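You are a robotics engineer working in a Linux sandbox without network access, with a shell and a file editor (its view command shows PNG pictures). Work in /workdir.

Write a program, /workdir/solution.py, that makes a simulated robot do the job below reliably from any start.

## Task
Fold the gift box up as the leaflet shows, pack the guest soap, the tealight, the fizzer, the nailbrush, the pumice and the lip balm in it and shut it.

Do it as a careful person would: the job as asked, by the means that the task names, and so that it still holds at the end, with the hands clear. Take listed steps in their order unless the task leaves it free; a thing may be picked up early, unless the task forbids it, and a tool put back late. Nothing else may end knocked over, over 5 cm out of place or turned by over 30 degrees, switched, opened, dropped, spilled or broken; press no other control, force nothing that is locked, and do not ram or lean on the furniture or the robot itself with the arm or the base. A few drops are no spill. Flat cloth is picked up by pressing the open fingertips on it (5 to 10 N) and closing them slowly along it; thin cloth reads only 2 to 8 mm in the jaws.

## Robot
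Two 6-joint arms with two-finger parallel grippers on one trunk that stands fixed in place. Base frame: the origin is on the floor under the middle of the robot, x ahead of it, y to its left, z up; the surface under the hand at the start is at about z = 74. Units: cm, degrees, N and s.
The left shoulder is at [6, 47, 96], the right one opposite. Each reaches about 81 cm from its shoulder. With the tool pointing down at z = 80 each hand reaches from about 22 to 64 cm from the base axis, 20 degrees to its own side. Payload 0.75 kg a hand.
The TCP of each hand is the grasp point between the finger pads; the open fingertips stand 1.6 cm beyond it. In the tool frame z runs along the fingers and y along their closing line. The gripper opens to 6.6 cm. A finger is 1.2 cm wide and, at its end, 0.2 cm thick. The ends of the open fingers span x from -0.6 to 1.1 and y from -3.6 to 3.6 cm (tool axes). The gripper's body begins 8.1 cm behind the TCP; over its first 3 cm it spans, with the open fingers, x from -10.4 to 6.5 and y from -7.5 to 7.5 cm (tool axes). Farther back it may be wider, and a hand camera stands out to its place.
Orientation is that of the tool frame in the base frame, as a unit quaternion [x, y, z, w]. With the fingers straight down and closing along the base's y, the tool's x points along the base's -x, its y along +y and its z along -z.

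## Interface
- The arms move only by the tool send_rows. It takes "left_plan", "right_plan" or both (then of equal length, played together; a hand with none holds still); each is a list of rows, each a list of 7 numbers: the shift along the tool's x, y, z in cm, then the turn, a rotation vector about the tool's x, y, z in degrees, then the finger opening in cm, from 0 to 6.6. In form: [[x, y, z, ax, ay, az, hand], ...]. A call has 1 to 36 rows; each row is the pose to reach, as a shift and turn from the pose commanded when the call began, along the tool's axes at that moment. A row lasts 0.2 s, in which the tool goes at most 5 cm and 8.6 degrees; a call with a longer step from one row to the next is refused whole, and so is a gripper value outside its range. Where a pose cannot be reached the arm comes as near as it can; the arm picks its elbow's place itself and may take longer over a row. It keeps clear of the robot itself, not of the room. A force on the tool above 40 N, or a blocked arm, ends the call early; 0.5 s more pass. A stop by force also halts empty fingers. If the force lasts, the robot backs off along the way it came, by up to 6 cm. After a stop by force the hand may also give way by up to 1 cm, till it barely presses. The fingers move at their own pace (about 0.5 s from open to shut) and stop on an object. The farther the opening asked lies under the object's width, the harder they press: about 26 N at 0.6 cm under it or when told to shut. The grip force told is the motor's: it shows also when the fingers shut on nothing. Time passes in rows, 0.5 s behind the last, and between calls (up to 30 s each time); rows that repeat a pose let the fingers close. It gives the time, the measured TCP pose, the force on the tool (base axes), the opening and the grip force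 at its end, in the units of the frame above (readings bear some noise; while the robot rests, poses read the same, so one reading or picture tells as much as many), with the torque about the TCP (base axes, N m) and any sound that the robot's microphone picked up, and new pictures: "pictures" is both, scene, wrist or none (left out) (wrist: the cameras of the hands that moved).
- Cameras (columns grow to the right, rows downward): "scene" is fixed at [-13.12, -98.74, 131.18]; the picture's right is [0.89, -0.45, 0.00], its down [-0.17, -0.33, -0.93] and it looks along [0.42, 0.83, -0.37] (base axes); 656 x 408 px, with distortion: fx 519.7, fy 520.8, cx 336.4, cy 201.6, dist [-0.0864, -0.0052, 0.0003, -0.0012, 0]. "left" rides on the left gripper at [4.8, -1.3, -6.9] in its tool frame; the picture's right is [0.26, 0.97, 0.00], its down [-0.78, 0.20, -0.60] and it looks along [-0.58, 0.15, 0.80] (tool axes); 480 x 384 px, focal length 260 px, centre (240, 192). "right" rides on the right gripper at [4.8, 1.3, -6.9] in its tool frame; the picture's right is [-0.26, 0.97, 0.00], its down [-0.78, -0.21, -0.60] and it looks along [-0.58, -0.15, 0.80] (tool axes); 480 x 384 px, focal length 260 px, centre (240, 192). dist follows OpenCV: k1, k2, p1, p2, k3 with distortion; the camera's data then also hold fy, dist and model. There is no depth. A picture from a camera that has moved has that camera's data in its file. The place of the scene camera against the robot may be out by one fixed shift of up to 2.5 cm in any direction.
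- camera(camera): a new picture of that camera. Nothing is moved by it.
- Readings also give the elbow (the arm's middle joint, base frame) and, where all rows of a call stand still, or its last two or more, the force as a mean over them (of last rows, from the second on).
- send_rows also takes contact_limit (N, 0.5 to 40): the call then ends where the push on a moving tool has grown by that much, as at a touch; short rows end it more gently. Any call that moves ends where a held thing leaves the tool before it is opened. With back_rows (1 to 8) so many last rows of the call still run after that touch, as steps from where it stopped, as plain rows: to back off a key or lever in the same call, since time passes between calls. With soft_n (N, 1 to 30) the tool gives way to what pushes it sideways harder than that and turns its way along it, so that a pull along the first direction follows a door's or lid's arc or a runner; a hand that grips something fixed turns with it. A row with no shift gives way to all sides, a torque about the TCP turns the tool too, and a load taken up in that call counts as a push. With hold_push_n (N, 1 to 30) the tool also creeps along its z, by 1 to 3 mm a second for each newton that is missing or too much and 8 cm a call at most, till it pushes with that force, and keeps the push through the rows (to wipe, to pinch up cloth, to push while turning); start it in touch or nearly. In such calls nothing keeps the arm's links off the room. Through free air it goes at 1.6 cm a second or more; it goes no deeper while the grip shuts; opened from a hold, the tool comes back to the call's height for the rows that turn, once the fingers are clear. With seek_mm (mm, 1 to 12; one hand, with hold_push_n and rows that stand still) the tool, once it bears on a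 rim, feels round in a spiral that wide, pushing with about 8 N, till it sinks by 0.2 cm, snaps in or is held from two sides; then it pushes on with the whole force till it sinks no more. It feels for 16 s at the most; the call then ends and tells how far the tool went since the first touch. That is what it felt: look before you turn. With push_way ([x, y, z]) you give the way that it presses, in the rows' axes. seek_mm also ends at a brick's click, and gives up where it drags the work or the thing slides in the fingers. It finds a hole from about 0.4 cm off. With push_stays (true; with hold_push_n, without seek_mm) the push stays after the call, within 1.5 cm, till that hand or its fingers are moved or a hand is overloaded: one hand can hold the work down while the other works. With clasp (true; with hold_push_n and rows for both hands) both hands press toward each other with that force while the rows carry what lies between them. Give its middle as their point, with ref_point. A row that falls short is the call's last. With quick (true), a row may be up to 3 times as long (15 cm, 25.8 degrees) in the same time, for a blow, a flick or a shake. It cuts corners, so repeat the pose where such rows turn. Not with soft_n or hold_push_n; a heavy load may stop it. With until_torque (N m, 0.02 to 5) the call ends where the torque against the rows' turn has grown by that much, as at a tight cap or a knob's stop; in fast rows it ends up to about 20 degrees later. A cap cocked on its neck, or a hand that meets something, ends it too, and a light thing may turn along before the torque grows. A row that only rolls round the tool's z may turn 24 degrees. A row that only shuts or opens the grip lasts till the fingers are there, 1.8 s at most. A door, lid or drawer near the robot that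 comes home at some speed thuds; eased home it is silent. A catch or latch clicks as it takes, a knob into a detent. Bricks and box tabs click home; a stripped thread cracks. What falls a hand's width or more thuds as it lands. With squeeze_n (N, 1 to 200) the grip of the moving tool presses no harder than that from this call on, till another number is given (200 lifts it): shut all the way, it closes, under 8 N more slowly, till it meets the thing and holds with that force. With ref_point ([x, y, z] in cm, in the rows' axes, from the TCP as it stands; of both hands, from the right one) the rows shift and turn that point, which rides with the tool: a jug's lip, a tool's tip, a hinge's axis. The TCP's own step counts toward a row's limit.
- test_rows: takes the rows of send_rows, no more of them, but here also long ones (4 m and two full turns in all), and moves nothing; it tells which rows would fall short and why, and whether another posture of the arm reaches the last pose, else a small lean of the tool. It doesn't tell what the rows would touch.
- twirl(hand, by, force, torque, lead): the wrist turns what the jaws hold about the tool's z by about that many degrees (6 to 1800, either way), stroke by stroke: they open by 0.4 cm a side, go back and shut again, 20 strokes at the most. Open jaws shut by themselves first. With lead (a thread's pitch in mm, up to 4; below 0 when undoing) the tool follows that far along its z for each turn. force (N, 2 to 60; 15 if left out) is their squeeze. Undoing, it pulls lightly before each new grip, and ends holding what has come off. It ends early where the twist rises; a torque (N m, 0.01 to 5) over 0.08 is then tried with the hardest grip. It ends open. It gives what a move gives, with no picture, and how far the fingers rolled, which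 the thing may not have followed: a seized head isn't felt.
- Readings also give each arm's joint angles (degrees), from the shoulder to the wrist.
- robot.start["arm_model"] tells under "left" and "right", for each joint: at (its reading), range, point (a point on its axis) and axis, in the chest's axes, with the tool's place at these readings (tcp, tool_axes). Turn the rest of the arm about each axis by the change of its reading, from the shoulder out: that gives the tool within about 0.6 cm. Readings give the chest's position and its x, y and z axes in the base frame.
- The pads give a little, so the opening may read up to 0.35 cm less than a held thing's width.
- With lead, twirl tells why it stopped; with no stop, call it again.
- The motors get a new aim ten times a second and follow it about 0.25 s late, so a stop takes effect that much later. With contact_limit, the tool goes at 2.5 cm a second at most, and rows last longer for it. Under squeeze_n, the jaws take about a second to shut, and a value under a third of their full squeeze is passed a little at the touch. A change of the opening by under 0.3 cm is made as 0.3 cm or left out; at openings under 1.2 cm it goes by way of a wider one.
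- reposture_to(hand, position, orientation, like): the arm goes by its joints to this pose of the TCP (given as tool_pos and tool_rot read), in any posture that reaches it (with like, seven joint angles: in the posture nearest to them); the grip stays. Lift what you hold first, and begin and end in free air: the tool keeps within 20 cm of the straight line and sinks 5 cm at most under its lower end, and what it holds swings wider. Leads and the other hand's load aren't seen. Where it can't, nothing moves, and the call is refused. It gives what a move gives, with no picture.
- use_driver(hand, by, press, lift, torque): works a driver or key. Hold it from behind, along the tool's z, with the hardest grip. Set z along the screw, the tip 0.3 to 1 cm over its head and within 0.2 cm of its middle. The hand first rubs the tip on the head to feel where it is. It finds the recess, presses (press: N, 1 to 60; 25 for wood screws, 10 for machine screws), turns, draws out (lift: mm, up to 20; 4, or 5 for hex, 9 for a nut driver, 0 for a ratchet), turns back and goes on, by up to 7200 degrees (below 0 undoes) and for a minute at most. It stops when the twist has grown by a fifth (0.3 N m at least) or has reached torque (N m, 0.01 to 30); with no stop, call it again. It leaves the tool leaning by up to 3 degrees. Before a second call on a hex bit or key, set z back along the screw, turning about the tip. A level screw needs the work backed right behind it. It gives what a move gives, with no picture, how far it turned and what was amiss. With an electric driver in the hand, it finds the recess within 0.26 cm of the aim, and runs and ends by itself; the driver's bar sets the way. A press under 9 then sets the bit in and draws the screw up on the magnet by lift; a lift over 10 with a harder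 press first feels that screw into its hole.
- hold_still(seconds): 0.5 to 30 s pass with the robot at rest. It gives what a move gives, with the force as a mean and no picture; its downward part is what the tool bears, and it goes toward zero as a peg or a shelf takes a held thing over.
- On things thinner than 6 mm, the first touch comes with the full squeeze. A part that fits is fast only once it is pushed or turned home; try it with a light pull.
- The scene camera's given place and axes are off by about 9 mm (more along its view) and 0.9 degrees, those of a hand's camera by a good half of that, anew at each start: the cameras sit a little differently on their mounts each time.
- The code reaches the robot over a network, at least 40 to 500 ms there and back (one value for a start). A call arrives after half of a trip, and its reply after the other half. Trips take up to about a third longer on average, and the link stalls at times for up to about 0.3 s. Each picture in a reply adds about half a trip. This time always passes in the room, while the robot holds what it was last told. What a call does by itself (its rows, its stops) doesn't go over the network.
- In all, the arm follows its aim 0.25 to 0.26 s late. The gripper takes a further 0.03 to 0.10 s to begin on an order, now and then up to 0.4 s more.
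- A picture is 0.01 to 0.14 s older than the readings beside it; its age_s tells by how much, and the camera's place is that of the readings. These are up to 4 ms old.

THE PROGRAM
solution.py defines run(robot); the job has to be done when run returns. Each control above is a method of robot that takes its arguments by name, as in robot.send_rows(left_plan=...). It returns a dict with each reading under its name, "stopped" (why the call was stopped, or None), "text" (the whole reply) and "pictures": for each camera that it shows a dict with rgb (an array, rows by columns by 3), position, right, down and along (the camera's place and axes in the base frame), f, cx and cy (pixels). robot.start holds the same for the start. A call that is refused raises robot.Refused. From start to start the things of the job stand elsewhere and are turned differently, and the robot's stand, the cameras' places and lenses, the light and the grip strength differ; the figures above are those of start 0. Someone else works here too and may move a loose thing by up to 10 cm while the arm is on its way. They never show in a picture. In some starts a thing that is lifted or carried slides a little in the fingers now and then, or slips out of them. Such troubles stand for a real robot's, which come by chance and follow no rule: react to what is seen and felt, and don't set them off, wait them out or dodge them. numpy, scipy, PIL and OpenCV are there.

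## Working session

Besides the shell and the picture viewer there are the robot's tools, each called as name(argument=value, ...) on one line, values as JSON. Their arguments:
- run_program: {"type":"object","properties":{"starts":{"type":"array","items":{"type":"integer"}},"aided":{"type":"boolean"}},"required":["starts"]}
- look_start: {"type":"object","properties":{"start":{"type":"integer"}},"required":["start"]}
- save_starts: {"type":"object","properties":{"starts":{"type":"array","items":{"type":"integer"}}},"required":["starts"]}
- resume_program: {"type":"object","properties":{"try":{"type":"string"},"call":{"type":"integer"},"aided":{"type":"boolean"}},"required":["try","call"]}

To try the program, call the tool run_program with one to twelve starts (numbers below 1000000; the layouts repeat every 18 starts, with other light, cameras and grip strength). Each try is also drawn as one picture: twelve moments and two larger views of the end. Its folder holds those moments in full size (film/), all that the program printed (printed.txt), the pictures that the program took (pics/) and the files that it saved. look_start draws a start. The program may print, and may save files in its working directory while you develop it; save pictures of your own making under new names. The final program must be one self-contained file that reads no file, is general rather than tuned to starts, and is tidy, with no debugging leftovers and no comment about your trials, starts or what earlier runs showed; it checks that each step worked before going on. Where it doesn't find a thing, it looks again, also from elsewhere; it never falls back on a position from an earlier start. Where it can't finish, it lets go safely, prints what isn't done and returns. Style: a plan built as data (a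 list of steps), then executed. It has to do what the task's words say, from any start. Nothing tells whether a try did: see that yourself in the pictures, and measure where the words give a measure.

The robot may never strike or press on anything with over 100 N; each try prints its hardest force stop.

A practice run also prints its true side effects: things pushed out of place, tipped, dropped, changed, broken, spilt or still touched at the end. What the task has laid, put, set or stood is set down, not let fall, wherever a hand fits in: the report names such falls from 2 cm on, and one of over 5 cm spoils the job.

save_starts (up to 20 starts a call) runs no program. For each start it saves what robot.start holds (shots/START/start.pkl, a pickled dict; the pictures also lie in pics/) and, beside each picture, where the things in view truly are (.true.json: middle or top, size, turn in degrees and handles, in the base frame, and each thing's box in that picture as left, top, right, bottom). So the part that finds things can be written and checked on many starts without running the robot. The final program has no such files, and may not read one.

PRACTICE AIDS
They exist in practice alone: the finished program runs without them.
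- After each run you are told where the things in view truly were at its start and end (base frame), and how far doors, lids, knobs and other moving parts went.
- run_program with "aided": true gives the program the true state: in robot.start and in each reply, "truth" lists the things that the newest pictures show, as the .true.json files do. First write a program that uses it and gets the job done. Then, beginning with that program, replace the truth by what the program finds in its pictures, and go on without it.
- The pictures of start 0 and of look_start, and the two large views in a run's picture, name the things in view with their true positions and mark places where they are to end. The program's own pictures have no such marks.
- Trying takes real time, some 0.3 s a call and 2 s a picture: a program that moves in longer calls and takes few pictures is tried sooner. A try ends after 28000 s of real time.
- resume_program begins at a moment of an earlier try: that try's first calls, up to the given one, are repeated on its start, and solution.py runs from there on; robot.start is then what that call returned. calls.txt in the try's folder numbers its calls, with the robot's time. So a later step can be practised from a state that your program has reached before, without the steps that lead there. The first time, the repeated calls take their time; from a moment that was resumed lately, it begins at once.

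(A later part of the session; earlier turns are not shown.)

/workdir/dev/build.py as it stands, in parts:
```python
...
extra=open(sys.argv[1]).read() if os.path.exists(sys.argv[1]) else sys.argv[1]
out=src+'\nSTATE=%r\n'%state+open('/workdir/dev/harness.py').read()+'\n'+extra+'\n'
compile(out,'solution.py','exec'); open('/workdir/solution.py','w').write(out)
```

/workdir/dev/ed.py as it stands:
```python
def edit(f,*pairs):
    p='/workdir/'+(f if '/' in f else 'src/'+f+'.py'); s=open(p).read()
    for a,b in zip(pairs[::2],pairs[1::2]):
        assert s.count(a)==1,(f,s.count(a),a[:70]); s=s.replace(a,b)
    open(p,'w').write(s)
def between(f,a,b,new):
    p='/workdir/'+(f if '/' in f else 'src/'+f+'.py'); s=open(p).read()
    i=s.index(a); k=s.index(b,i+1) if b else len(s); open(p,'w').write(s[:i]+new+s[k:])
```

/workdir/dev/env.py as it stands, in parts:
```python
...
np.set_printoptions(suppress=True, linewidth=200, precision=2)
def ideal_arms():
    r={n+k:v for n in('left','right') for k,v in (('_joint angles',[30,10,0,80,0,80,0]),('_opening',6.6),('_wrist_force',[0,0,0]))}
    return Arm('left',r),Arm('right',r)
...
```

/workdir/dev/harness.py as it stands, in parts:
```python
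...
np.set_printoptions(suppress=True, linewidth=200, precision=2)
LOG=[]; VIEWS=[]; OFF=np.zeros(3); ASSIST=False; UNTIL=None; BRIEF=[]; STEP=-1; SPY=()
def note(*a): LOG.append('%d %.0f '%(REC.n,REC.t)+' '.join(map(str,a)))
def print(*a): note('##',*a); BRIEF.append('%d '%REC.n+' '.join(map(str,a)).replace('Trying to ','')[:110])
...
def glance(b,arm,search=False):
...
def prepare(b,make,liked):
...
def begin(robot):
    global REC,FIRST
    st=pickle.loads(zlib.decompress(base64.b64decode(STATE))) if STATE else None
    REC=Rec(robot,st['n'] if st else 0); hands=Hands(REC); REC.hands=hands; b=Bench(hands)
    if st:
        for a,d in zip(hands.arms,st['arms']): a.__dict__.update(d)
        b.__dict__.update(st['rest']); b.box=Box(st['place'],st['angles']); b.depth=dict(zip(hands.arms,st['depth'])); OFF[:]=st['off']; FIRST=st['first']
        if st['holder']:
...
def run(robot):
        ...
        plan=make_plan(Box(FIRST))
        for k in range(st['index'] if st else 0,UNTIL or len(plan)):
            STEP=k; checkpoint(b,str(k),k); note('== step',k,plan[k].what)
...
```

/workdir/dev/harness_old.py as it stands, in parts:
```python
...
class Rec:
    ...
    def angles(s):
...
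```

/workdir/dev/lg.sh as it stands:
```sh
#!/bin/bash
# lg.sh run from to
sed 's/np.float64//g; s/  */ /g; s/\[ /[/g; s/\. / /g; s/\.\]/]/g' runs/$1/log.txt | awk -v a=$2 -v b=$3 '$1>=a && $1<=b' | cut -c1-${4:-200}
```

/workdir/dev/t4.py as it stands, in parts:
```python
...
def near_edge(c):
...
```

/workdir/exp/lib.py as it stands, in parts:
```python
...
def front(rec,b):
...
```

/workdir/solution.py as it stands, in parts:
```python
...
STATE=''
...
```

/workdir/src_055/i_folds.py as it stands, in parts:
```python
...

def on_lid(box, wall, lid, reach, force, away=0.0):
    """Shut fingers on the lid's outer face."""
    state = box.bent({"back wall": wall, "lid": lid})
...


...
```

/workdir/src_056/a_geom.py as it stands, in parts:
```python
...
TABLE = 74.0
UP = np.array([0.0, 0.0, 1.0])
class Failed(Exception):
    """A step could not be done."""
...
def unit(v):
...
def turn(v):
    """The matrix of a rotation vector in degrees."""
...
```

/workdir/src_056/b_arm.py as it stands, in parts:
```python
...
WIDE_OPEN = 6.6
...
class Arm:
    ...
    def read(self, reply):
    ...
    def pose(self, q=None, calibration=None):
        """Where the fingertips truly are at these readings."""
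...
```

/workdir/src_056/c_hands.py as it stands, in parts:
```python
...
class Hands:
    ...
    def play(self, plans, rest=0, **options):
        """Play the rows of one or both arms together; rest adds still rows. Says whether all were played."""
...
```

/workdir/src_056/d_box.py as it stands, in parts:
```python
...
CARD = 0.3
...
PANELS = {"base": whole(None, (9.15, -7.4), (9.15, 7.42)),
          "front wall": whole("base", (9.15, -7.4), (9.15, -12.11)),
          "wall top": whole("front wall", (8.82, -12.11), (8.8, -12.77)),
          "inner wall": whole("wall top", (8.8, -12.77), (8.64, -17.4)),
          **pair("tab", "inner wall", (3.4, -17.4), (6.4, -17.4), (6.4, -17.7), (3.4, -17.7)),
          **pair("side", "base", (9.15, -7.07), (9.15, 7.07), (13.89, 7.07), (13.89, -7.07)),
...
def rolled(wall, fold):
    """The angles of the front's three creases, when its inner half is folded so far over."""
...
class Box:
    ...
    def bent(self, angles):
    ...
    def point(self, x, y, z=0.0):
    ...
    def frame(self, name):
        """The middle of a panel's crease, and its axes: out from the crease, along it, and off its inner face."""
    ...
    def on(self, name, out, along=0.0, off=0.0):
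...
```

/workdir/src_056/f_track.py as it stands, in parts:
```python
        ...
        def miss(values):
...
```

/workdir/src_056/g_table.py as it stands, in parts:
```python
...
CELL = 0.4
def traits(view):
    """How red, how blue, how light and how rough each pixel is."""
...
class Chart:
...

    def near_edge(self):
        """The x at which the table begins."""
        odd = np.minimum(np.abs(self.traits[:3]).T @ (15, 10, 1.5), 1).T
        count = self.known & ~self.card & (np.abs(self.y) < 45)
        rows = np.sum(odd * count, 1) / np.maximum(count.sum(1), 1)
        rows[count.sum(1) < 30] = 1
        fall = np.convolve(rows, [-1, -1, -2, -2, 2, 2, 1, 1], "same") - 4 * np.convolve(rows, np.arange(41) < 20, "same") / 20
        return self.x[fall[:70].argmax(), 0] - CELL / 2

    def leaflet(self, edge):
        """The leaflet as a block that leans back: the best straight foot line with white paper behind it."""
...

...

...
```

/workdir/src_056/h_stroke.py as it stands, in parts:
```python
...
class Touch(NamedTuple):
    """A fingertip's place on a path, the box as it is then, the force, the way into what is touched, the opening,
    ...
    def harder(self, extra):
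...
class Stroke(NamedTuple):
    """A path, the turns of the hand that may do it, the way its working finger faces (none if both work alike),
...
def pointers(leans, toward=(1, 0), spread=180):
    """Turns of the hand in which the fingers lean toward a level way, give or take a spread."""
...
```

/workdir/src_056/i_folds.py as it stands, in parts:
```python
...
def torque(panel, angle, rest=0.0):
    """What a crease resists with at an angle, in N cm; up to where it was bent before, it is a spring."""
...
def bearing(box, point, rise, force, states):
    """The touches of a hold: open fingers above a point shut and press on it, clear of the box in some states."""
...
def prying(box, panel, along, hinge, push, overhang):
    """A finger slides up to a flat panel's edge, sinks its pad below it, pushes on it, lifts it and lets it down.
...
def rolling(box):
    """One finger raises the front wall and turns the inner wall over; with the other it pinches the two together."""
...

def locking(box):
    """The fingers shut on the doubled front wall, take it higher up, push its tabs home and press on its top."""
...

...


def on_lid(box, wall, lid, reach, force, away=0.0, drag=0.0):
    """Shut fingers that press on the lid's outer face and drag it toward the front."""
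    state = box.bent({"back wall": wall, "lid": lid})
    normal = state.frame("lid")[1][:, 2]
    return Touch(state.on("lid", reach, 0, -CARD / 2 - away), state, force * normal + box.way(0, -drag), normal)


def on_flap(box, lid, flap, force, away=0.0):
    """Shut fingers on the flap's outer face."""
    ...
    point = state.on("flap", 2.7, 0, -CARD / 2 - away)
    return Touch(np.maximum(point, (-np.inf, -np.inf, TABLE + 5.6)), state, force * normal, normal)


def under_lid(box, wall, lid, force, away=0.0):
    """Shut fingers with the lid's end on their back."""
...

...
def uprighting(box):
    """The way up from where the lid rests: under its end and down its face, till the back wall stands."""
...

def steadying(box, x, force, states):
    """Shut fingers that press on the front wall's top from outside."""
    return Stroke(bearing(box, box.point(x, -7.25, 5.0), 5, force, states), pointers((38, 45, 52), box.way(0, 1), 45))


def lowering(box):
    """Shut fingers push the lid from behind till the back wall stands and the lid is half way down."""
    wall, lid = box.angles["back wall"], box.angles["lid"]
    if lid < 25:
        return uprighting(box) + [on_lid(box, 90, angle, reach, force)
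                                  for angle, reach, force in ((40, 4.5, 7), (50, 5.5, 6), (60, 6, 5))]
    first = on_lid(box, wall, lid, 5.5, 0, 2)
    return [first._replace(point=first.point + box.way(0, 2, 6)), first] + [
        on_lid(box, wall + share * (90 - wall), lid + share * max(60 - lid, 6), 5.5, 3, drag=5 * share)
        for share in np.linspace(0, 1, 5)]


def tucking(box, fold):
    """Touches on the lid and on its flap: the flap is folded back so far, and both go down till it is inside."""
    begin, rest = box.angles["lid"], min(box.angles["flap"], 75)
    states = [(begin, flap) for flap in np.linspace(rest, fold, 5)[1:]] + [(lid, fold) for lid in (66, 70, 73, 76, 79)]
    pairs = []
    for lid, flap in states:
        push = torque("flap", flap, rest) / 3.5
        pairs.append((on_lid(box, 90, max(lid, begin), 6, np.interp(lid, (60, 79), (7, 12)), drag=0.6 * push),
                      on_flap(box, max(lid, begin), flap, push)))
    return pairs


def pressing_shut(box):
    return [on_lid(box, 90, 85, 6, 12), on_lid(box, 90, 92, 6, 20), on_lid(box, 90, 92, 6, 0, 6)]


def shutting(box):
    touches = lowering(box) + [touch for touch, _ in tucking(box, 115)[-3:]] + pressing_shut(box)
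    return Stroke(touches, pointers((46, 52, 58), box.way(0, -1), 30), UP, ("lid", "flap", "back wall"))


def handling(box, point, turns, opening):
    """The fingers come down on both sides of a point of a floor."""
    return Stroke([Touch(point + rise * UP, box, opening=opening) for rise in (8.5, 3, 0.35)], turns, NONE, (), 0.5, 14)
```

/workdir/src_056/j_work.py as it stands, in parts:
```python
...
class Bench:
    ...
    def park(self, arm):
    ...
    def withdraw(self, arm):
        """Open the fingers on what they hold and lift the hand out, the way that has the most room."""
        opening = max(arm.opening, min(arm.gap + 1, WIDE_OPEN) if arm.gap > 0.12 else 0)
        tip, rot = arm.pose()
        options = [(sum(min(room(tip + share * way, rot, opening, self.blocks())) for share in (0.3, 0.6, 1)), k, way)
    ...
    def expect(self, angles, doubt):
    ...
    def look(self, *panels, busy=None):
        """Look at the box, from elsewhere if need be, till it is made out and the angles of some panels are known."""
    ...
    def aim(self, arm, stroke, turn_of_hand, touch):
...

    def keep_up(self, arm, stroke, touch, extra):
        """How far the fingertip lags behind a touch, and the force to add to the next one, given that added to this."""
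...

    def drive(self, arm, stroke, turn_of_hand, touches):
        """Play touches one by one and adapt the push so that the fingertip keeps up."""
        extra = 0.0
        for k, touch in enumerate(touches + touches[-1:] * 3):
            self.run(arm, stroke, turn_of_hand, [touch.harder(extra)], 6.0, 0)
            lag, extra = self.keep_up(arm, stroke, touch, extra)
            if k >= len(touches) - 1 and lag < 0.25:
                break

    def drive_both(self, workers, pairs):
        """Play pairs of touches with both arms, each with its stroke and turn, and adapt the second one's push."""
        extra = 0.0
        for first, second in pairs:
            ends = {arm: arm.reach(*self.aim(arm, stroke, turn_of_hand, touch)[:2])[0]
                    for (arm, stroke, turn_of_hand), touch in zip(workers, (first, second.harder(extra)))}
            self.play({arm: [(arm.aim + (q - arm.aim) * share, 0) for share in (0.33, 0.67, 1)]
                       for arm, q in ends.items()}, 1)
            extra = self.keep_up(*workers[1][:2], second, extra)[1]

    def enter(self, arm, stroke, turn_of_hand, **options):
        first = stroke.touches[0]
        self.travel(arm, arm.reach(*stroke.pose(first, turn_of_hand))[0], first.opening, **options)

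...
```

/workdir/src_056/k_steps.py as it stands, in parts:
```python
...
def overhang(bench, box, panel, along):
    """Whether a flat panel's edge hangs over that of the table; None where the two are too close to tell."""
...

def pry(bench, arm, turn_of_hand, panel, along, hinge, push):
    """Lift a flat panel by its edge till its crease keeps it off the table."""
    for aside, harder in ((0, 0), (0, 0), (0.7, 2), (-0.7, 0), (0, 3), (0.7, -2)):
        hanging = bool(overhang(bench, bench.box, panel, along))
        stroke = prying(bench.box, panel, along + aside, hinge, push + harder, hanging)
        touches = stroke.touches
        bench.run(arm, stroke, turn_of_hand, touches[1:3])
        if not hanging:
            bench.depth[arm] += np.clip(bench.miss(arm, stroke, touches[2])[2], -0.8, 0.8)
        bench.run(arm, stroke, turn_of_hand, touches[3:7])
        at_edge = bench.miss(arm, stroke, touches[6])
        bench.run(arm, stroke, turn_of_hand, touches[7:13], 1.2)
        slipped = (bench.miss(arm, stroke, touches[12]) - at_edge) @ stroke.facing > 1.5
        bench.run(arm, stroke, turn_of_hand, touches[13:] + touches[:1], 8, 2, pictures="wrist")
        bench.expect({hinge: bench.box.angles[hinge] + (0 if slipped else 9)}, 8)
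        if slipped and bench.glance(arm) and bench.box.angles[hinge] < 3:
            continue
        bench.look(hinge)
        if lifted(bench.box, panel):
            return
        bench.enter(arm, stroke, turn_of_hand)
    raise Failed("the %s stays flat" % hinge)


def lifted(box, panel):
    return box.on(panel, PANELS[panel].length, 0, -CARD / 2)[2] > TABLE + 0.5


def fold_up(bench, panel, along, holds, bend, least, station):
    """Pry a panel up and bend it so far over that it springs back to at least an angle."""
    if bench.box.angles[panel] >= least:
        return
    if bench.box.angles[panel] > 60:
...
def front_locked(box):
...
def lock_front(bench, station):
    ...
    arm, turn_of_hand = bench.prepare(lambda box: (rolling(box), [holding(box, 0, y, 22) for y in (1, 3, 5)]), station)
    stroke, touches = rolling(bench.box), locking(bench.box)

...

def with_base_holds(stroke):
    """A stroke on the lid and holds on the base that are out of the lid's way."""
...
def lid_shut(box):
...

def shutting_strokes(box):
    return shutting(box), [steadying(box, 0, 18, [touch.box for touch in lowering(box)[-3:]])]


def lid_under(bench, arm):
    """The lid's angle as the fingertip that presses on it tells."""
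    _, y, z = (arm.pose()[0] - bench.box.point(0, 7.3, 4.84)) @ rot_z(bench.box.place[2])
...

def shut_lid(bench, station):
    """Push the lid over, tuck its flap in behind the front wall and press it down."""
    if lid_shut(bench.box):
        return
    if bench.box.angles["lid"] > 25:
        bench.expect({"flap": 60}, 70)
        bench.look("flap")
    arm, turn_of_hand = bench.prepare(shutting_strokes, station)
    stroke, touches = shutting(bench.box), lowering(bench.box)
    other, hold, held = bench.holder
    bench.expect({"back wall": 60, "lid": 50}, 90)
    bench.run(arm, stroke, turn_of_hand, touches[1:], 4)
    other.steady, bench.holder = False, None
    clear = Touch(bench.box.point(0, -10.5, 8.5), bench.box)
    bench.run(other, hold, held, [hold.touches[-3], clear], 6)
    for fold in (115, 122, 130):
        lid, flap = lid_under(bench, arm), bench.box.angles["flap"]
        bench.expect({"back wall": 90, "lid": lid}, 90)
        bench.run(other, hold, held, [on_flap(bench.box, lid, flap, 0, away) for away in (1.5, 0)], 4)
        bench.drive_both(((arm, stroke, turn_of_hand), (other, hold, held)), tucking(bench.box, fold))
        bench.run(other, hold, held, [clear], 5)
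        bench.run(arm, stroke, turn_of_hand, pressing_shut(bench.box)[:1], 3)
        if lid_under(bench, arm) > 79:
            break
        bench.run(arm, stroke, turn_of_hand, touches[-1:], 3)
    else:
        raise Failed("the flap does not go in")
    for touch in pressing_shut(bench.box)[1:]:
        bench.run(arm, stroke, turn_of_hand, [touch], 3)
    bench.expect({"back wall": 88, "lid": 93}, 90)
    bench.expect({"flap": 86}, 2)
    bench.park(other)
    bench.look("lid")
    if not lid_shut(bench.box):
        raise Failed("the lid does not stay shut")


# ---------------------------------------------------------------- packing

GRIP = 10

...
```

```bash
cd /workdir && cat > /tmp/e1.py <<'EOF'
exec(open('/workdir/dev/ed.py').read())
# near edge
between('g_table','    def near_edge(self):','    def leaflet(self, edge):','''    def near_edge(self):
        """The x at which the table begins: the last line across that parts unlike looks all along."""
        free = self.known & ~self.card & (np.abs(self.y) < 45)
        steps = np.minimum(np.abs(self.traits[:3, 3:73] - self.traits[:3, :70]).T @ (15, 10, 3), 1).T
        lines = np.array([np.median(step[cells]) if cells.sum() > 40 else 0
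                          for step, cells in zip(steps, free[3:] & free[:-3])])
        return self.x[np.flatnonzero(lines >= 0.7 * lines.max())[-1], 0] + CELL / 2

''')
# withdraw, both hands
edit('j_work','''        opening = max(arm.opening, min(arm.gap + 1, WIDE_OPEN) if arm.gap > 0.12 else 0)
''','''        wanted = min(arm.gap + 1, WIDE_OPEN) if self.packed else WIDE_OPEN
        opening = max(arm.opening, wanted if arm.gap > 0.12 else 0)
''')
between('j_work','    def keep_up(self','    def enter(self','''    def drive(self, arm, stroke, turn_of_hand, touches):
        """Play touches one by one and adapt the push so that the fingertip keeps up."""
        extra = 0.0
        for k, touch in enumerate(touches + touches[-1:] * 3):
            self.run(arm, stroke, turn_of_hand, [touch.harder(extra)], 6.0, 0)
            way = unit(touch.force)
            lag = -self.miss(arm, stroke, touch) @ way
            give = (arm.pose(arm.joints + arm.give(arm.joints) @ way)[0] - arm.pose()[0]) @ way
            extra = np.clip(extra + 0.6 * lag / give, -0.7 * np.linalg.norm(touch.force), 14)
            if k >= len(touches) - 1 and lag < 0.25:
                break

    def run_both(self, workers, pairs):
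        """Play pairs of touches with both arms, each with its stroke and its hand's turn."""
        plans = {arm: [(arm.aim, 0)] for arm, _, _ in workers}
        for pair in pairs:
            for (arm, stroke, turn_of_hand), touch in zip(workers, pair):
                end = arm.reach(*self.aim(arm, stroke, turn_of_hand, touch)[:2])[0]
                plans[arm] += [(q, 0) for q in np.linspace(plans[arm][-1][0], end, 4)[1:]]
        self.play(plans, 1)

''')
# front
between('i_folds','def locking(box):','def on_lid(','''def astride(box, height, opening, down=0.0, out=0.0, tilt=0.0):
    """The fingers on both sides of the doubled front wall; with a tilt the inner one is the higher."""
    return Touch(box.point(0, opening / 2 - 7.15, height), box, box.way(0, -out, -down), opening=opening,
                 pitch=turn(box.way(tilt, 0)))


def on_front(box, height, force=0.0):
    """Shut fingers on the front wall's top, or above it."""
    return Touch(box.point(0, -6.85, 5.1 + height), box, -force * UP)


''')
between('i_folds','def on_flap(','def under_lid(','''def on_flap(box, lid, flap, away=0.0):
    """Shut fingers with the flap's end on their back, where it can slide."""
    state, rest, length = box.bent({"back wall": 90, "lid": lid, "flap": flap}), box.angles["flap"], PANELS["flap"].length
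    end = state.on("flap", length, 0, -CARD / 2)
    below = min(np.interp(flap, (rest, 100), (0, 1.1)), end[2] - TABLE - 5.1)
    return Touch(end + box.way(0, 0.35 * below - away, 0.3 * away - below), state,
                 (not away) * torque("flap", flap, rest) / length * box.way(0, 0.95, 0.3), box.way(0, 1))


''')
between('i_folds','def steadying(','def handling(','''def steadying(box, x, force, states):
    """Shut fingers that press on the front wall's top from outside."""
    return Stroke(bearing(box, box.point(x, -7.25, 5.0), 5, force, states), pointers((32, 38, 44), box.way(0, 1), 45))


def lowering(box):
    """Shut fingers push the lid from behind till the back wall stands and the lid is half way down."""
    wall, lid = box.angles["back wall"], box.angles["lid"]
    if lid < 25:
        return uprighting(box) + [on_lid(box, 90, angle, reach, force)
                                  for angle, reach, force in ((35, 6, 5), (43, 8, 4), (47, 9.3, 3.5))]
    first, end = on_lid(box, wall, lid, 3, 0, 2), max(lid + 4, 47)
    return [first._replace(point=first.point + box.way(0, 2, 6)), first,
            *(on_lid(box, wall + share * (90 - wall), lid + share * (end - lid), 3, 5 * share)
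              for share in np.linspace(0, 1, 5)), on_lid(box, 90, end, 6, 4), on_lid(box, 90, end, 9.3, 3.5)]


def tucking(box, fold):
    """Touches on the lid and on its flap: the flap is folded back so far, and both go down till it is at the wall."""
    begin, rest = box.angles["lid"], box.angles["flap"]
    states = [(begin, flap, 0.7) for flap in np.linspace(rest, fold, 6)[1:]]
    states += [(lid, fold, 0.85) for lid in (60, 65, 70) if lid > begin + 2]
    pairs = []
    for lid, flap, share in states:
        tuck = on_flap(box, lid, flap)
        moment = np.cross(tuck.force, tuck.point - tuck.box.frame("lid")[0]) @ box.way(1, 0)
        pairs.append((pressing(box, lid, share * (torque("lid", lid) + moment) / 9), tuck))
    return pairs


def pressing(box, lid, force, away=0.0):
    return on_lid(box, 90, lid, 9, force, away)


def shutting(box):
    touches = lowering(box) + [pressing(box, *state) for state in ((60, 10), (77, 14), (92, 15), (92, 0, 6))]
    return Stroke(touches, pointers((46, 52, 58), box.way(0, -1), 30), UP, ("lid", "flap", "back wall"))


''')
edit('i_folds','def on_lid(box, wall, lid, reach, force, away=0.0, drag=0.0):\n    """Shut fingers that press on the lid\'s outer face and drag it toward the front."""',
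 'def on_lid(box, wall, lid, reach, force, away=0.0):\n    """Shut fingers that press on the lid\'s outer face."""',
 'force * normal + box.way(0, -drag), normal)','force * normal, normal)')
between('k_steps','def pry(','def lifted(','''def pry(bench, arm, turn_of_hand, panel, along, hinge, push):
    """Lift a flat panel by its edge till its crease keeps it off the table."""
    slips = 0
    for aside in (0, 0, 0, 0.7, -0.7, 0, 0.7, -0.7):
        hanging = bool(overhang(bench, bench.box, panel, along))
        stroke = prying(bench.box, panel, along + aside, hinge, push + 2 * min(slips, 2), hanging)
        touches = stroke.touches
        bench.run(arm, stroke, turn_of_hand, touches[1:3])
        if not hanging:
            bench.depth[arm] += np.clip(bench.miss(arm, stroke, touches[2])[2], -0.8, 0.8)
        bench.run(arm, stroke, turn_of_hand, touches[3:7])
        at_edge = bench.miss(arm, stroke, touches[6])
        if at_edge @ stroke.facing > 1.1:
            above = touches[1]._replace(point=touches[1].point + (1.3 + at_edge @ stroke.facing) * stroke.facing)
            bench.run(arm, stroke, turn_of_hand, [above, touches[0]], 8, 2, pictures="wrist")
            bench.glance(arm, search=True)
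            continue
        bench.run(arm, stroke, turn_of_hand, touches[7:13], 1.2)
        slipped = (bench.miss(arm, stroke, touches[12]) - at_edge) @ stroke.facing > 1.5
        slips += slipped
        bench.run(arm, stroke, turn_of_hand, touches[13:] + touches[:1], 8, 2, pictures="wrist")
        bench.expect({hinge: bench.box.angles[hinge] + (0 if slipped else 9)}, 8)
        if slipped and bench.glance(arm) and bench.box.angles[hinge] < 3:
            continue
        bench.look(hinge)
        if lifted(bench.box, panel):
            return
        bench.enter(arm, stroke, turn_of_hand)
    raise Failed("the %s stays flat" % hinge)


''')
between('k_steps','    stroke, touches = rolling(bench.box), locking(bench.box)','def with_base_holds','''    box, stroke, hands = bench.box, rolling(bench.box), bench.hands

    def run(part, speed=3, rest=1, **options):
        """The wall comes and goes between the fingers, which the robot takes for a thing that was lost."""
        for _ in range(3):
            try:
                return bench.run(arm, stroke, turn_of_hand, part, speed, rest, **options)
            except Failed as trouble:
                if "left the tool" not in str(trouble):
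                    raise
                part = part[-1:]

    hands.clicks = 0
    bench.expect(rolled(50, 70), 90)
    run(stroke.touches[1:7])
    for touch in stroke.touches[7:]:
        run([touch])
    run([astride(box, 0.4, 0.01)], rest=3)
    rocked = 0
    while arm.gap > 1.3:
        if rocked == 6:
            raise Failed("the tabs jam on the base")
        run([astride(box, 0.8, 0.01, -4, 4, tilt) for tilt in (-7, 0, 7, 14)], rest=2)
        rocked += 1
    for squeeze in (12, 20, 200):
        if hands.clicks < 2:
            run([astride(box, max(arm.pose()[0][2] - TABLE, 0.8), 1.6), astride(box, 2.2, 1.6)], 5, 2)
            run([astride(box, 2.2, 0.01)], rest=5, squeeze_n=squeeze)
            for down in (8, 14, 20):
                if hands.clicks < 2:
                    run([astride(box, 2, 0.01, down)], rest=2)
            run([astride(box, 1.6, 0.01)], 5, 0)
    run([astride(box, 1.6, 2.4)], 5, 2, squeeze_n=200)
    run([astride(box, 4, 4), astride(box, 8, WIDE_OPEN)], 5)
    if hands.clicks < 2:
        run([on_front(box, 3), on_front(box, 2)], 5, 3)
        run([on_front(box, 0, 8), on_front(box, 0, 16)], rest=2)
        run([on_front(box, 5)], 6)
    if hands.clicks > 1:
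        bench.expect(rolled(89, 179), 1)
    bench.look("front wall")
    if not front_locked(bench.box):
        raise Failed("the front wall is not locked")


''')
between('k_steps','def shutting_strokes(box):','def lid_under','''def shutting_strokes(box):
    last = lowering(box)[-1].box
    return shutting(box), [steadying(box, 0, 18, [last.bent({"lid": last.angles["lid"] + more}) for more in (0, 4, 8)])]


''')
between('k_steps','def shut_lid(','# ---------------------------------------------------------------- packing','''def shut_lid(bench, station):
    """Push the lid over, tuck its flap in behind the front wall and press it down."""
    if lid_shut(bench.box):
        return
    if bench.box.angles["lid"] > 25:
        bench.expect({"flap": 60}, 70)
        bench.look("flap")
    arm, turn_of_hand = bench.prepare(shutting_strokes, station)
    box = bench.box.bent({"flap": min(bench.box.angles["flap"], 80)})
    pusher, tucker = (arm, shutting(box), turn_of_hand), bench.holder
    other, hold, _ = tucker
    bench.expect({"back wall": 60, "lid": 50}, 90)
    bench.run(*pusher, lowering(box)[1:], 4)
    other.steady, bench.holder = False, None
    clear = Touch(box.point(0, -11, 8.5), box)
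    bench.run(*tucker, [hold.touches[-3], clear], 6)
    bench.run(*pusher, [pressing(box, np.clip(122 - box.angles["flap"], 55, 62), 3.5)], 3)
    box = box.bent({"lid": lid_under(bench, arm)})
    if box.angles["lid"] > 68:
        raise Failed("the lid has gone down too early")
    bench.run(*tucker, [on_flap(box, box.angles["lid"], box.angles["flap"], away) for away in (2.5, 1)], 4)
    pairs = tucking(box, 112)
    bench.run_both((pusher, tucker), pairs[:5])
    bench.run_both((pusher, tucker), pairs[5:])
    for force in (14, 19, 24):
        bench.run(*pusher, [pressing(box, 77, force)], 3, 2)
        if lid_under(bench, arm) > 75:
            break
    else:
        raise Failed("the flap does not go in")
    bench.run_both((pusher, tucker), [(pressing(box, 79, 12), Touch(box.point(0, -7, 6), box)),
                                      (pressing(box, 84, 10), Touch(box.point(0, -9, 7.5), box))])
    bench.run(*tucker, [clear], 8, 0)
    bench.run(*pusher, [pressing(box, 92, 15)], 3, 2)
    bench.run(*pusher, [pressing(box, 92, 0, 6)], 3)
    bench.expect({"back wall": 88, "lid": 93}, 90)
    bench.expect({"flap": 86}, 2)
    bench.park(other)
    bench.look("lid")
    if not lid_shut(bench.box):
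        raise Failed("the lid does not stay shut")


''')
EOF
python /tmp/e1.py && grep -n "def track" -A48 src/f_track.py
```

```text
155:def track(view, box, doubts, shift):
156-    """Fit the box to a picture, from a place that may be out by a shift and creases that are in doubt.
157-    Gives the box, the doubts that are left and the share of its outline that fits."""
158-    box, doubts = refine(view, box, doubts, shift, (18, 12, 7, 4))[0], dict(doubts)
159-    for states in STATES:
160-        if max(doubts[name] for name in states[0]) > 12:
161-            angles = scan(view, box, doubts, states)
162-            box, doubts = box.bent(angles), doubts | dict.fromkeys(angles, 4.5)
163-    return refine(view, box, doubts, shift, (8, 5, 3, 3))
```

```bash
cd /workdir && for x in "21 22 32" "28 31 41" "20 22 26" "20 44 48" "31 259 270" "18 267 277"; do set -- $x; echo "== $1"; python dev/cb.py 056_start$1 $2 $3 | cut -c1-150; dev/lg.sh 056_start$1 $2 $3 130 | grep glance; done
```

```text
== 21
box [ 43.6   4.2 162.7]
22 |r -2.9 -0.2 1.0 aim -1.9 2.2 -4.3 g0.0/0.0 F 4 10 28  
23 |l 11.8 -0.0 6.4 aim 11.9 -0.0 6.6 g6.6/6.6 F -2 1 3  
24 |l 11.9 -0.4 0.9 aim 12.2 -0.5 -0.1 g6.6/6.6 F 13 -10 20  
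25 |l 8.7 -1.7 1.3 aim 8.7 -1.9 1.3 g6.6/6.6 F 1 0 -6 |r -2.9 -0.2 0.9 aim 1.4 1.3 -4.5 g0.0/0.0 F -1 11 33  
26 |l 8.1 -1.7 5.3 aim 8.1 -1.8 5.1 g6.6/6.6 F -2 3 -5  
27 |l 11.9 -0.2 6.8 aim 11.8 -0.3 6.9 g6.6/6.6 F 1 1 -6 |r -2.9 -0.3 1.0 aim -1.9 2.2 -4.3 g0.0/0.0 F 0 3 30  
28 |l -4.7 -7.5 19.8 aim -4.6 -7.4 19.6 g6.6/6.6 F 13 -2 -1  
29 |l 12.0 -0.2 6.7 aim 11.8 -0.3 6.6 g6.6/6.6 F -9 3 -5  
30 |l 11.9 -0.5 0.9 aim 12.1 -0.7 0.2 g6.6/6.6 F 8 -6 16  
31 |l 10.4 -1.0 0.8 aim 8.6 -2.0 1.3 g6.6/6.6 F 4 2 -6 |r -2.9 -0.3 0.9 aim 1.4 1.3 -4.5 g0.0/0.0 F -3 6 29  
32 |l 10.0 -0.9 4.3 aim 8.0 -2.0 5.1 g6.6/6.6 F 13 -2 -5  
23 64 glance l #21 [(0.9)] err [0.1 0.1 0.3] | 
28 80 glance l* #22 [(0.75)] RS=-1~2 err [0.1 0.1 0.1] | 
== 28
box [  38.2   -1.5 -158.9]
31 |l -3.2 0.1 0.9 aim -2.2 -2.0 -3.4 g0.0/0.0 F 4 -8 29  
32 |r 12.3 0.1 6.4 aim 12.2 0.0 6.6 g6.6/6.6 F -0 2 2  
33 |r 12.4 0.4 1.0 aim 12.6 0.5 -0.0 g6.6/6.6 F 11 10 24  
34 |l -3.2 0.1 0.8 aim 0.8 -1.5 -3.6 g0.0/0.0 F -4 -7 32 |r 8.8 1.7 1.4 aim 9.0 1.8 1.4 g6.6/6.6 F -2 0 -6  
35 |r 8.5 1.7 5.1 aim 8.4 1.8 5.1 g6.6/6.6 F 1 -1 -7  
36 |l -3.2 0.2 0.9 aim -2.2 -2.0 -3.4 g0.0/0.0 F 2 -5 28 |r 12.3 0.3 6.9 aim 12.2 0.3 7.0 g6.6/6.6 F 1 -0 -6  
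37 |r 2.9 -1.0 16.2 aim 3.2 -1.1 16.2 g6.6/6.6 F 8 7 -0  
38 |r 12.2 0.1 6.6 aim 12.2 0.3 6.6 g6.6/6.6 F -9 -5 -4  
39 |r 12.3 0.1 1.0 aim 12.6 0.3 0.4 g6.6/6.6 F 10 9 16  
40 |l -3.2 0.2 0.9 aim 0.8 -1.5 -3.6 g0.0/0.0 F -2 -12 31 |r 10.8 0.5 0.9 aim 9.0 1.6 1.4 g6.6/6.6 F 7 -1 -4  
41 |r 10.4 0.5 4.2 aim 8.4 1.5 5.1 g6.6/6.6 F 12 1 -4  
32 83 glance r #23 [(0.86)] err [0 -0.2 0.7] | 
37 100 glance r* #24 [(0.9)] RS=1~2 err [-0 0.1 0.7] | 
== 20
box [ 44.3  -4.6 172.1]
22 |r -3.1 -0.1 0.7 aim -1.6 1.6 -3.4 g0.0/0.0 F 6 5 27  
23 |l 11.9 0.2 6.4 aim 11.7 0.1 6.5 g6.6/6.6 F 8 -10 3  
24 |l 11.7 0.5 0.9 aim 11.9 0.3 -0.5 g6.6/6.6 F 6 -11 18  
25 |l 6.9 -1.5 1.3 aim 6.9 -1.7 1.1 g6.6/6.6 F 1 -1 -3 |r -3.1 -0.1 0.7 aim 0.7 0.4 -3.7 g0.0/0.0 F -5 4 30  
26 |l 6.3 -1.5 4.9 aim 6.3 -1.5 5.1 g6.6/6.6 F 1 -2 -7  
23 62 glance l #21 [(0.88)] err [0 -0.5 0.3] | 
== 20
box [ 44.3  -4.6 172.1]
44 |r -3.0 0.1 0.4 aim -1.5 1.6 -3.5 g0.0/0.0 F 7 7 27  
45 |l 11.9 0.4 6.6 aim 11.7 0.3 6.5 g6.6/6.6 F 7 -9 2  
46 |l 11.7 -0.3 0.9 aim 11.9 -0.6 -0.5 g6.6/6.6 F 7 -10 18  
47 |l 6.8 -2.4 1.4 aim 7.0 -2.5 1.2 g6.6/6.6 F 0 1 -3 |r -3.0 0.1 0.4 aim 0.8 0.4 -3.8 g0.0/0.0 F 3 11 30  
48 |l 6.2 -2.4 5.1 aim 6.2 -2.3 5.1 g6.6/6.6 F 0 -0 -6  
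45 117 glance l #26 [(0.77)] err [0 0.2 -0.2] | 
== 31
box [ 39.9   7.  170.1]
259 |l -0.2 15.0 0.8 aim 1.6 13.2 -4.2 g0.0/0.0 F 8 -8 30  
260 |r -0.1 27.6 6.7 aim -0.0 27.6 6.6 g6.6/6.6 F 7 6 2  
261 |r -0.1 27.6 1.0 aim 0.1 27.9 0.1 g6.6/6.6 F 7 6 14  
262 |l -0.2 15.1 0.8 aim 3.2 14.8 -3.8 g0.0/0.0 F 6 -14 32 |r 1.1 25.0 1.4 aim 1.0 25.0 1.2 g6.6/6.6 F 0 1 -5  
263 |r 0.8 24.6 4.6 aim 0.8 24.5 4.6 g6.6/6.6 F 1 2 -5  
264 |l -0.2 15.1 0.9 aim 1.6 13.2 -4.2 g0.0/0.0 F 10 -12 30 |r -0.0 27.7 7.0 aim -0.0 27.7 6.9 g6.6/6.6 F -3 -1 -7  
265 |r 4.6 31.8 24.6 aim 4.5 31.6 24.5 g6.6/6.6 F -5 -8 3  
266 |r 5.5 4.1 28.6 aim 5.3 4.3 28.5 g6.6/6.6 F 4 14 -4  
267 |r 0.0 27.6 6.7 aim -0.0 27.7 6.6 g6.6/6.6 F -2 -0 2  
268 |r -0.3 27.7 0.9 aim -0.1 27.8 0.5 g6.6/6.6 F 6 5 8  
269 |l -0.2 15.1 0.8 aim 3.1 14.8 -3.8 g0.0/0.0 F 5 -14 31 |r 0.1 26.3 1.0 aim 0.8 24.9 1.2 g6.6/6.6 F -1 9 -5  
270 |r 0.7 24.5 4.7 aim 0.7 24.5 4.6 g6.6/6.6 F 0 -0 -6  
260 647 glance r #68 [(0.92)] IW=89~4 err [0.1 0.1 0.3] | 
265 662 glance r* #69 [(0.91)] IW=89~4 flap=-1~5 err [0 0.2 0.6] | 
266 666 glance r* #70 [(0.99)] IW=89~4 flap=-2~3 err [0.2 0.1 0.5] | 
== 18
box [ 40.    9.8 199. ]
267 |l -3.3 14.0 0.7 aim -2.3 11.6 -4.4 g0.0/0.0 F 0 -4 27  
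268 |r 10.5 17.9 6.3 aim 10.6 17.9 6.6 g6.6/6.6 F -3 1 4  
269 |r 10.7 18.1 0.9 aim 11.0 18.2 -0.1 g6.6/6.6 F 11 8 22  
270 |l -3.4 13.9 0.7 aim 0.9 12.7 -4.6 g0.0/0.0 F -7 -1 27 |r 7.6 19.5 1.5 aim 7.8 19.4 1.4 g6.6/6.6 F -1 -0 -5  
271 |r 7.2 19.3 4.8 aim 7.3 19.4 4.8 g6.6/6.6 F 2 -1 -6  
272 |l -3.3 14.0 0.7 aim -2.3 11.6 -4.4 g0.0/0.0 F 3 -4 28 |r 10.5 18.1 7.0 aim 10.6 18.0 6.9 g6.6/6.6 F 1 -0 -6  
273 |r 22.2 14.5 25.3 aim 22.2 14.4 25.2 g6.6/6.6 F -7 -4 0  
274 |r 10.7 18.2 6.5 aim 10.6 18.0 6.6 g6.6/6.6 F 9 4 3  
275 |r 10.5 18.1 0.9 aim 10.8 18.1 0.3 g6.6/6.6 F 10 6 16  
276 |l -3.3 14.0 0.7 aim 0.9 12.6 -4.6 g0.0/0.0 F -6 -2 28 |r 9.3 18.2 0.9 aim 7.6 19.4 1.4 g6.6/6.6 F 12 -1 -4  
277 |r 9.1 18.2 3.7 aim 7.1 19.3 4.8 g6.6/6.6 F 14 3 -5  
268 760 glance r #73 [(0.92)] IW=89~4 err [-0.1 0 -0.3] | BAD IW 89/96
273 777 glance r* #74 [(0.93)] IW=89~4 RW=-0~4 err [0.1 0.2 -0.6] | 
```

```bash
cd /workdir && cat > /tmp/e2.py <<'EOF'
exec(open('/workdir/dev/ed.py').read())
edit('k_steps','''        bench.run(arm, stroke, turn_of_hand, touches[1:3])
        if not hanging:
            bench.depth[arm] += np.clip(bench.miss(arm, stroke, touches[2])[2], -0.8, 0.8)
''','''        for _ in range(3):
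            bench.run(arm, stroke, turn_of_hand, touches[1:3])
            high = 0 if hanging else bench.miss(arm, stroke, touches[2])[2]
            bench.depth[arm] += np.clip(high, -0.8, 0.8)
            if abs(high) < 0.25:
                break
''','if at_edge @ stroke.facing > 1.1:','if at_edge @ stroke.facing > 1.1 and at_edge[2] > 0.15:',
'''            bench.run(arm, stroke, turn_of_hand, [above, touches[0]], 8, 2, pictures="wrist")
            bench.glance(arm, search=True)
''','''            bench.run(arm, stroke, turn_of_hand, [above, touches[0]], 8)
            bench.look()
            bench.enter(arm, stroke, turn_of_hand)
''')
edit('dev/harness.py','''    st=pickle.loads(zlib.decompress(base64.b64decode(STATE))) if STATE else None
''','''    sts=[pickle.loads(zlib.decompress(base64.b64decode(s))) for s in STATE]
    now=np.array([np.array(robot.start[n+'_joint angles'])[[0,1,3,4,5,6]] for n in('left','right')])
    st=min(sts,key=lambda s:np.abs(np.array([a['joints'] for a in s['arms']])-now).sum()) if sts else None
''','''UNTIL or len(plan)):''','''min(st['index']+STEPS,len(plan)) if st and STEPS else UNTIL or len(plan)):''','ASSIST=False; UNTIL=None;','ASSIST=False; UNTIL=None; STEPS=None;')
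open('/workdir/dev/build.py','w').write('''# usage: build.py "python settings or file" [run:checkpoint ...]
import sys,glob,base64,zlib,pickle,os
src=''.join(open(f).read() for f in sorted(glob.glob('/workdir/src/*.py')))
state=[]
for a in sys.argv[2:]:
    run,ck=a.split(':'); raw=open(f'/workdir/runs/{run}/ck_{ck}.pkl','rb').read(); state.append(base64.b64encode(zlib.compress(raw)).decode())
    print(run,'resume call',pickle.loads(raw)['n'])
extra=open(sys.argv[1]).read() if os.path.exists(sys.argv[1]) else sys.argv[1]
out=src+'\\nSTATE=%r\\n'%state+open('/workdir/dev/harness.py').read()+'\\n'+extra+'\\n'
compile(out,'solution.py','exec'); open('/workdir/solution.py','w').write(out)
''')
EOF
python /tmp/e2.py && sed -i "s/^def ideal_arms/def ideal_arms/" dev/env.py && time ALL=1 python dev/dry.py 0 1 3 5
```

```text
0 (42,11,179) e26 |rs ->(44,5,179) 0.33|ls ->(37,8,180) 0.35|lfe 0.64|rfe ->(40,5,180) 0.59|roll 0.70 0.53|lbe 0.44|rbe 0.79|lw 0.33|f 0.36|rw ->(40,12,190) 0.33|rw ->(40,2,180) 0.61 0.71|gs 0.40|t 0.80|f 0.75|n 0.94|p fetch-15 0.75 0.71|lb 0.69|shut 0.78  T849 P82 cpu40
1 (50,-15,14) e25 |ls ->(43,-8,14) 0.38|rs ->(37,-8,0) 0.35|rfe 0.64|lfe ->(40,-8,0) 0.50|roll 0.62 0.47|rbe 0.36|lbe 0.70|rw 0.35|f 0.41|lw ->(40,-12,350) 0.33|lw ->(40,-5,0) 0.51 0.71|gs 0.54|t 0.64|f 0.72|n 0.94|p 0.57|lb 0.78|shut 0.67  T835 P81 cpu23
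3 (43,5,164) e27 |rs ->(44,0,164) 0.43|ls ->(37,2,190) 0.35|lfe 0.83|rfe ->(40,0,180) 0.74|roll 0.86 0.47|lbe 0.59|rbe 0.75|lw ->(40,8,170) 0.55|f 0.54|rw ->(40,12,190) 0.33|rw ->(40,0,180) 0.65 0.71|gs 0.39|t 0.75|f 0.75|n 0.96|p 0.71|lb 0.77|shut 0.84  T852 P83 cpu28
5 (36,1,194) e22 |rs ->(42,0,194) 0.35|ls ->(37,2,190) 0.35|lfe 0.83|rfe ->(40,0,180) 0.74|roll 0.86 0.47|lbe 0.59|rbe 0.75|lw ->(40,8,170) 0.55|f 0.54|rw ->(40,12,190) 0.33|rw ->(40,0,180) 0.65 0.71|gs 0.39|t 0.75|f 0.75|n 0.94|p 0.71|lb 0.77|shut 0.84  T852 P83 cpu29
real	1m10.917s
user	1m40.492s
sys	0m7.944s
```

```bash
cd /workdir && cat > /tmp/e3.py <<'EOF'
exec(open('/workdir/dev/ed.py').read())
edit('dev/harness.py','if sts else None',"if sts and robot.start['time']>1 else None")
EOF
python /tmp/e3.py; python dev/build.py "SPY=(4,17); TRIES=2; STEPS=1" 056_start18:17 056_start21:4
```

```text
056_start18 resume call 401
056_start21 resume call 119
```

resume_program(try="056_start21", call=119, aided=true)

```text
start 21: the program ran to its end; ended at 413 s after 42 calls; force stops 0; side effects: none; picture: runs/057_start21/film.png
truly, at the start (base frame, cm): gift box middle [42.8, 4.8, 74.1], turned 164.0 degrees; guest soap middle [36.6, 38.4, 74.9], turned -63.0 degrees; gift box inside top [42.7, 4.7, 74.3], turned 164.0 degrees; tealight middle [35.7, 29.9, 74.8], turned 30.0 degrees; fizzer middle [47.4, 38.9, 74.9], turned -8.0 degrees; nailbrush middle [60.4, -45.5, 74.9], turned 103.0 degrees; pumice middle [45.9, -40.6, 74.9], turned 53.0 degrees; lip balm middle [37.7, -33.1, 74.9], turned -5.0 degrees; gift box lid middle [37.4, -13.4, 74.1], turned to 0.0 degrees (shut 90.0, open 0.0); gift box right lid wing middle [27.3, -10.7, 74.1], turned to 0.0 degrees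 (shut 90.0, open 0.0); gift box back wall middle [40.0, -4.6, 74.1], turned to -0.0 degrees (shut 90.0, open 0.0); gift box lid flap middle [34.9, -21.9, 74.1], turned to 0.0 degrees (shut 90.0, open 0.0); gift box right back ear middle [29.0, -1.3, 74.1], turned to 0.0 degrees (shut 90.0, open 0.0); gift box left lid wing middle [47.4, -16.7, 74.1], turned to 0.0 degrees (shut 90.0, open 0.0); gift box right side middle [31.7, 8.1, 74.1], turned to 0.0 degrees (shut 90.0, open 0.0); gift box left back ear middle [51.1, -7.7, 74.1], turned to 0.0 degrees (shut 90.0, open 0.0)
truly, at the end (base frame, cm): gift box middle [39.6, 1.1, 74.1], turned -179.0 degrees; guest soap middle [36.6, 38.4, 74.9], turned -63.0 degrees; gift box inside top [39.6, 0.9, 74.3], turned -179.0 degrees; tealight middle [35.7, 29.9, 74.8], turned 30.0 degrees; fizzer middle [47.4, 38.9, 74.9], turned -8.0 degrees; nailbrush middle [60.4, -45.5, 74.9], turned 103.0 degrees; pumice middle [45.9, -40.6, 74.9], turned 53.0 degrees; lip balm middle [37.7, -33.1, 74.9], turned -5.0 degrees; gift box lid flap middle [40.0, -26.8, 74.2], turned to 0.0 degrees (shut 90.0, open 0.0); gift box lid middle [39.8, -18.0, 74.1], turned to -0.0 degrees (shut 90.0, open 0.0); gift box wall top middle [39.5, 8.2, 78.9], turned to 79.8 degrees (shut 90.0, open 0.0); gift box left lid wing middle [50.3, -18.1, 74.2], turned to 0.0 degrees (shut 90.0, open 0.0); gift box right lid wing middle [29.4, -18.4, 74.2], turned to 0.0 degrees (shut 90.0, open 0.0); gift box front wall middle [39.5, 8.5, 76.5], turned to 89.5 degrees (shut 90.0, open 0.0); gift box inner wall middle [39.5, 7.8, 76.7], turned to 99.2 degrees (shut 90.0, open 0.0); gift box left back ear middle [50.3, -8.1, 76.5], turned to -33.0 degrees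 (shut 90.0, open 0.0)
truly, parts that move: gift box lid turns from 90 (shut) to 0 (open) degrees: 0 at the start, 0 to 0 on the way, -0 at the end; gift box right lid wing turns from 90 (shut) to 0 (open) degrees: 0 at the start, 0 to 0 on the way, 0 at the end; gift box back wall turns from 90 (shut) to 0 (open) degrees: -0 at the start, -0 to 0.4 on the way, 0 at the end; gift box lid flap turns from 90 (shut) to 0 (open) degrees: 0 at the start, 0 to 0 on the way, 0 at the end; gift box right back ear turns from 90 (shut) to 0 (open) degrees: 0 at the start, -78.9 to 0.1 on the way, -42.2 at the end; gift box left lid wing turns from 90 (shut) to 0 (open) degrees: 0 at the start, 0 to 0 on the way, 0 at the end; gift box right side turns from 90 (shut) to 0 (open) degrees: 0 at the start, 0 to 161.1 on the way, 91.1 at the end; gift box left back ear turns from 90 (shut) to 0 (open) degrees: 0 at the start, -50.3 to 0.3 on the way, -33 at the end
reached step 5, call 161, t 412, real 602
```

resume_program(try="056_start18", call=401, aided=true)

```text
start 18: the program ran to its end; ended at 1245 s after 43 calls; force stops 2, the hardest at 40 N; side effects: none; picture: runs/058_start18/film.png
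truly, at the start (base frame, cm): gift box middle [42.5, 11.0, 74.1], turned 179.0 degrees; guest soap middle [32.1, 39.8, 74.9], turned -34.0 degrees; gift box inside top [42.5, 10.8, 74.3], turned 179.0 degrees; tealight middle [49.9, 47.4, 74.8], turned -75.0 degrees; fizzer middle [41.1, 34.4, 74.9], turned 77.0 degrees; nailbrush middle [54.8, -31.2, 74.9], turned 130.0 degrees; pumice middle [64.9, -18.9, 74.9], turned -116.0 degrees; lip balm middle [36.8, -27.7, 74.9], turned 26.0 degrees; gift box right lid wing middle [31.8, -8.2, 74.1], turned to 0.0 degrees (shut 90.0, open 0.0); gift box right back ear middle [30.9, 1.5, 74.1], turned to 0.0 degrees (shut 90.0, open 0.0); gift box right front ear middle [31.2, 21.2, 74.1], turned to -0.0 degrees (shut 90.0, open 0.0); gift box inner wall middle [42.7, 26.1, 74.1], turned to 0.0 degrees (shut 90.0, open 0.0); gift box wall top middle [42.7, 23.5, 74.1], turned to -0.0 degrees (shut 90.0, open 0.0); gift box lid middle [42.3, -8.0, 74.1], turned to 0.0 degrees (shut 90.0, open 0.0); gift box front wall middle [42.7, 20.8, 74.1], turned to -0.0 degrees (shut 90.0, open 0.0); gift box back wall middle [42.4, 1.2, 74.1], turned to -0.0 degrees (shut 90.0, open 0.0)
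truly, at the end (base frame, cm): gift box middle [38.0, -4.8, 74.2], turned -180.0 degrees; guest soap middle [42.6, -7.1, 75.2], turned 91.0 degrees; gift box inside top [38.0, -5.0, 74.3], turned -180.0 degrees; tealight middle [32.4, -2.2, 75.1], turned -105.0 degrees; fizzer middle [36.7, -1.6, 75.2], turned 17.0 degrees; nailbrush middle [37.9, -8.0, 75.3], turned -89.0 degrees; pumice middle [33.2, -7.5, 75.2], turned -90.0 degrees; lip balm middle [42.2, -1.8, 75.2], turned -33.0 degrees; gift box lid flap middle [38.1, -12.5, 92.1], turned to 69.2 degrees (shut 90.0, open 0.0); gift box lid middle [38.1, -14.8, 84.7], turned to 43.8 degrees (shut 90.0, open 0.0); gift box right lid wing middle [29.4, -13.0, 84.8], turned to 89.0 degrees (shut 90.0, open 0.0); gift box back wall middle [38.1, -13.7, 76.0], turned to 50.1 degrees (shut 90.0, open 0.0); gift box wall top middle [38.0, 2.3, 78.8], turned to 95.0 degrees (shut 90.0, open 0.0); gift box left side middle [47.1, -4.8, 76.5], turned to 91.4 degrees (shut 90.0, open 0.0); gift box right side middle [28.9, -4.9, 76.5], turned to 89.8 degrees (shut 90.0, open 0.0); gift box inner wall middle [38.0, 1.9, 76.5], turned to 84.1 degrees (shut 90.0, open 0.0)
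truly, parts that move: gift box right lid wing turns from 90 (shut) to 0 (open) degrees: 0 at the start, 0 to 172 on the way, 89 at the end; gift box right back ear turns from 90 (shut) to 0 (open) degrees: 0 at the start, -75.1 to 165.3 on the way, 88.4 at the end; gift box right front ear turns from 90 (shut) to 0 (open) degrees: -0 at the start, -75.1 to 166.1 on the way, 89.6 at the end; gift box inner wall turns from 90 (shut) to 0 (open) degrees: 0 at the start, -0.9 to 109.6 on the way, 84.1 at the end; gift box wall top turns from 90 (shut) to 0 (open) degrees: -0 at the start, -1.3 to 98.3 on the way, 95 at the end; gift box lid turns from 90 (shut) to 0 (open) degrees: 0 at the start, -2.4 to 77.1 on the way, 43.8 at the end; gift box front wall turns from 90 (shut) to 0 (open) degrees: -0 at the start, -0 to 90.8 on the way, 89.4 at the end; gift box back wall turns from 90 (shut) to 0 (open) degrees: -0 at the start, -0.2 to 90.7 on the way, 50.1 at the end
414 shut the lid: stopped in row 5 (right hand): the force on the tool passed its limit at 40 N (the readings are 
438 shut the lid: stopped in row 3 (right hand): the force on the tool passed its limit at 40 N (the readings are 
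reached step 17, call 444, t 1245, real 600
```

```bash
ls -la --time-style=full-iso /workdir/runs | tail -4
```

```text
drwxr-xr-x  4 agent agent 4096 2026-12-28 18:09:40.562522998 +0000 056_start31
drwxr-xr-x  4 agent agent 4096 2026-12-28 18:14:23.790534944 +0000 056_start32
drwxr-xr-x  4 agent agent 4096 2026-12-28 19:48:48.246773861 +0000 057_start21
drwxr-xr-x  4 agent agent 4096 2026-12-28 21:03:06.506961903 +0000 058_start18
```

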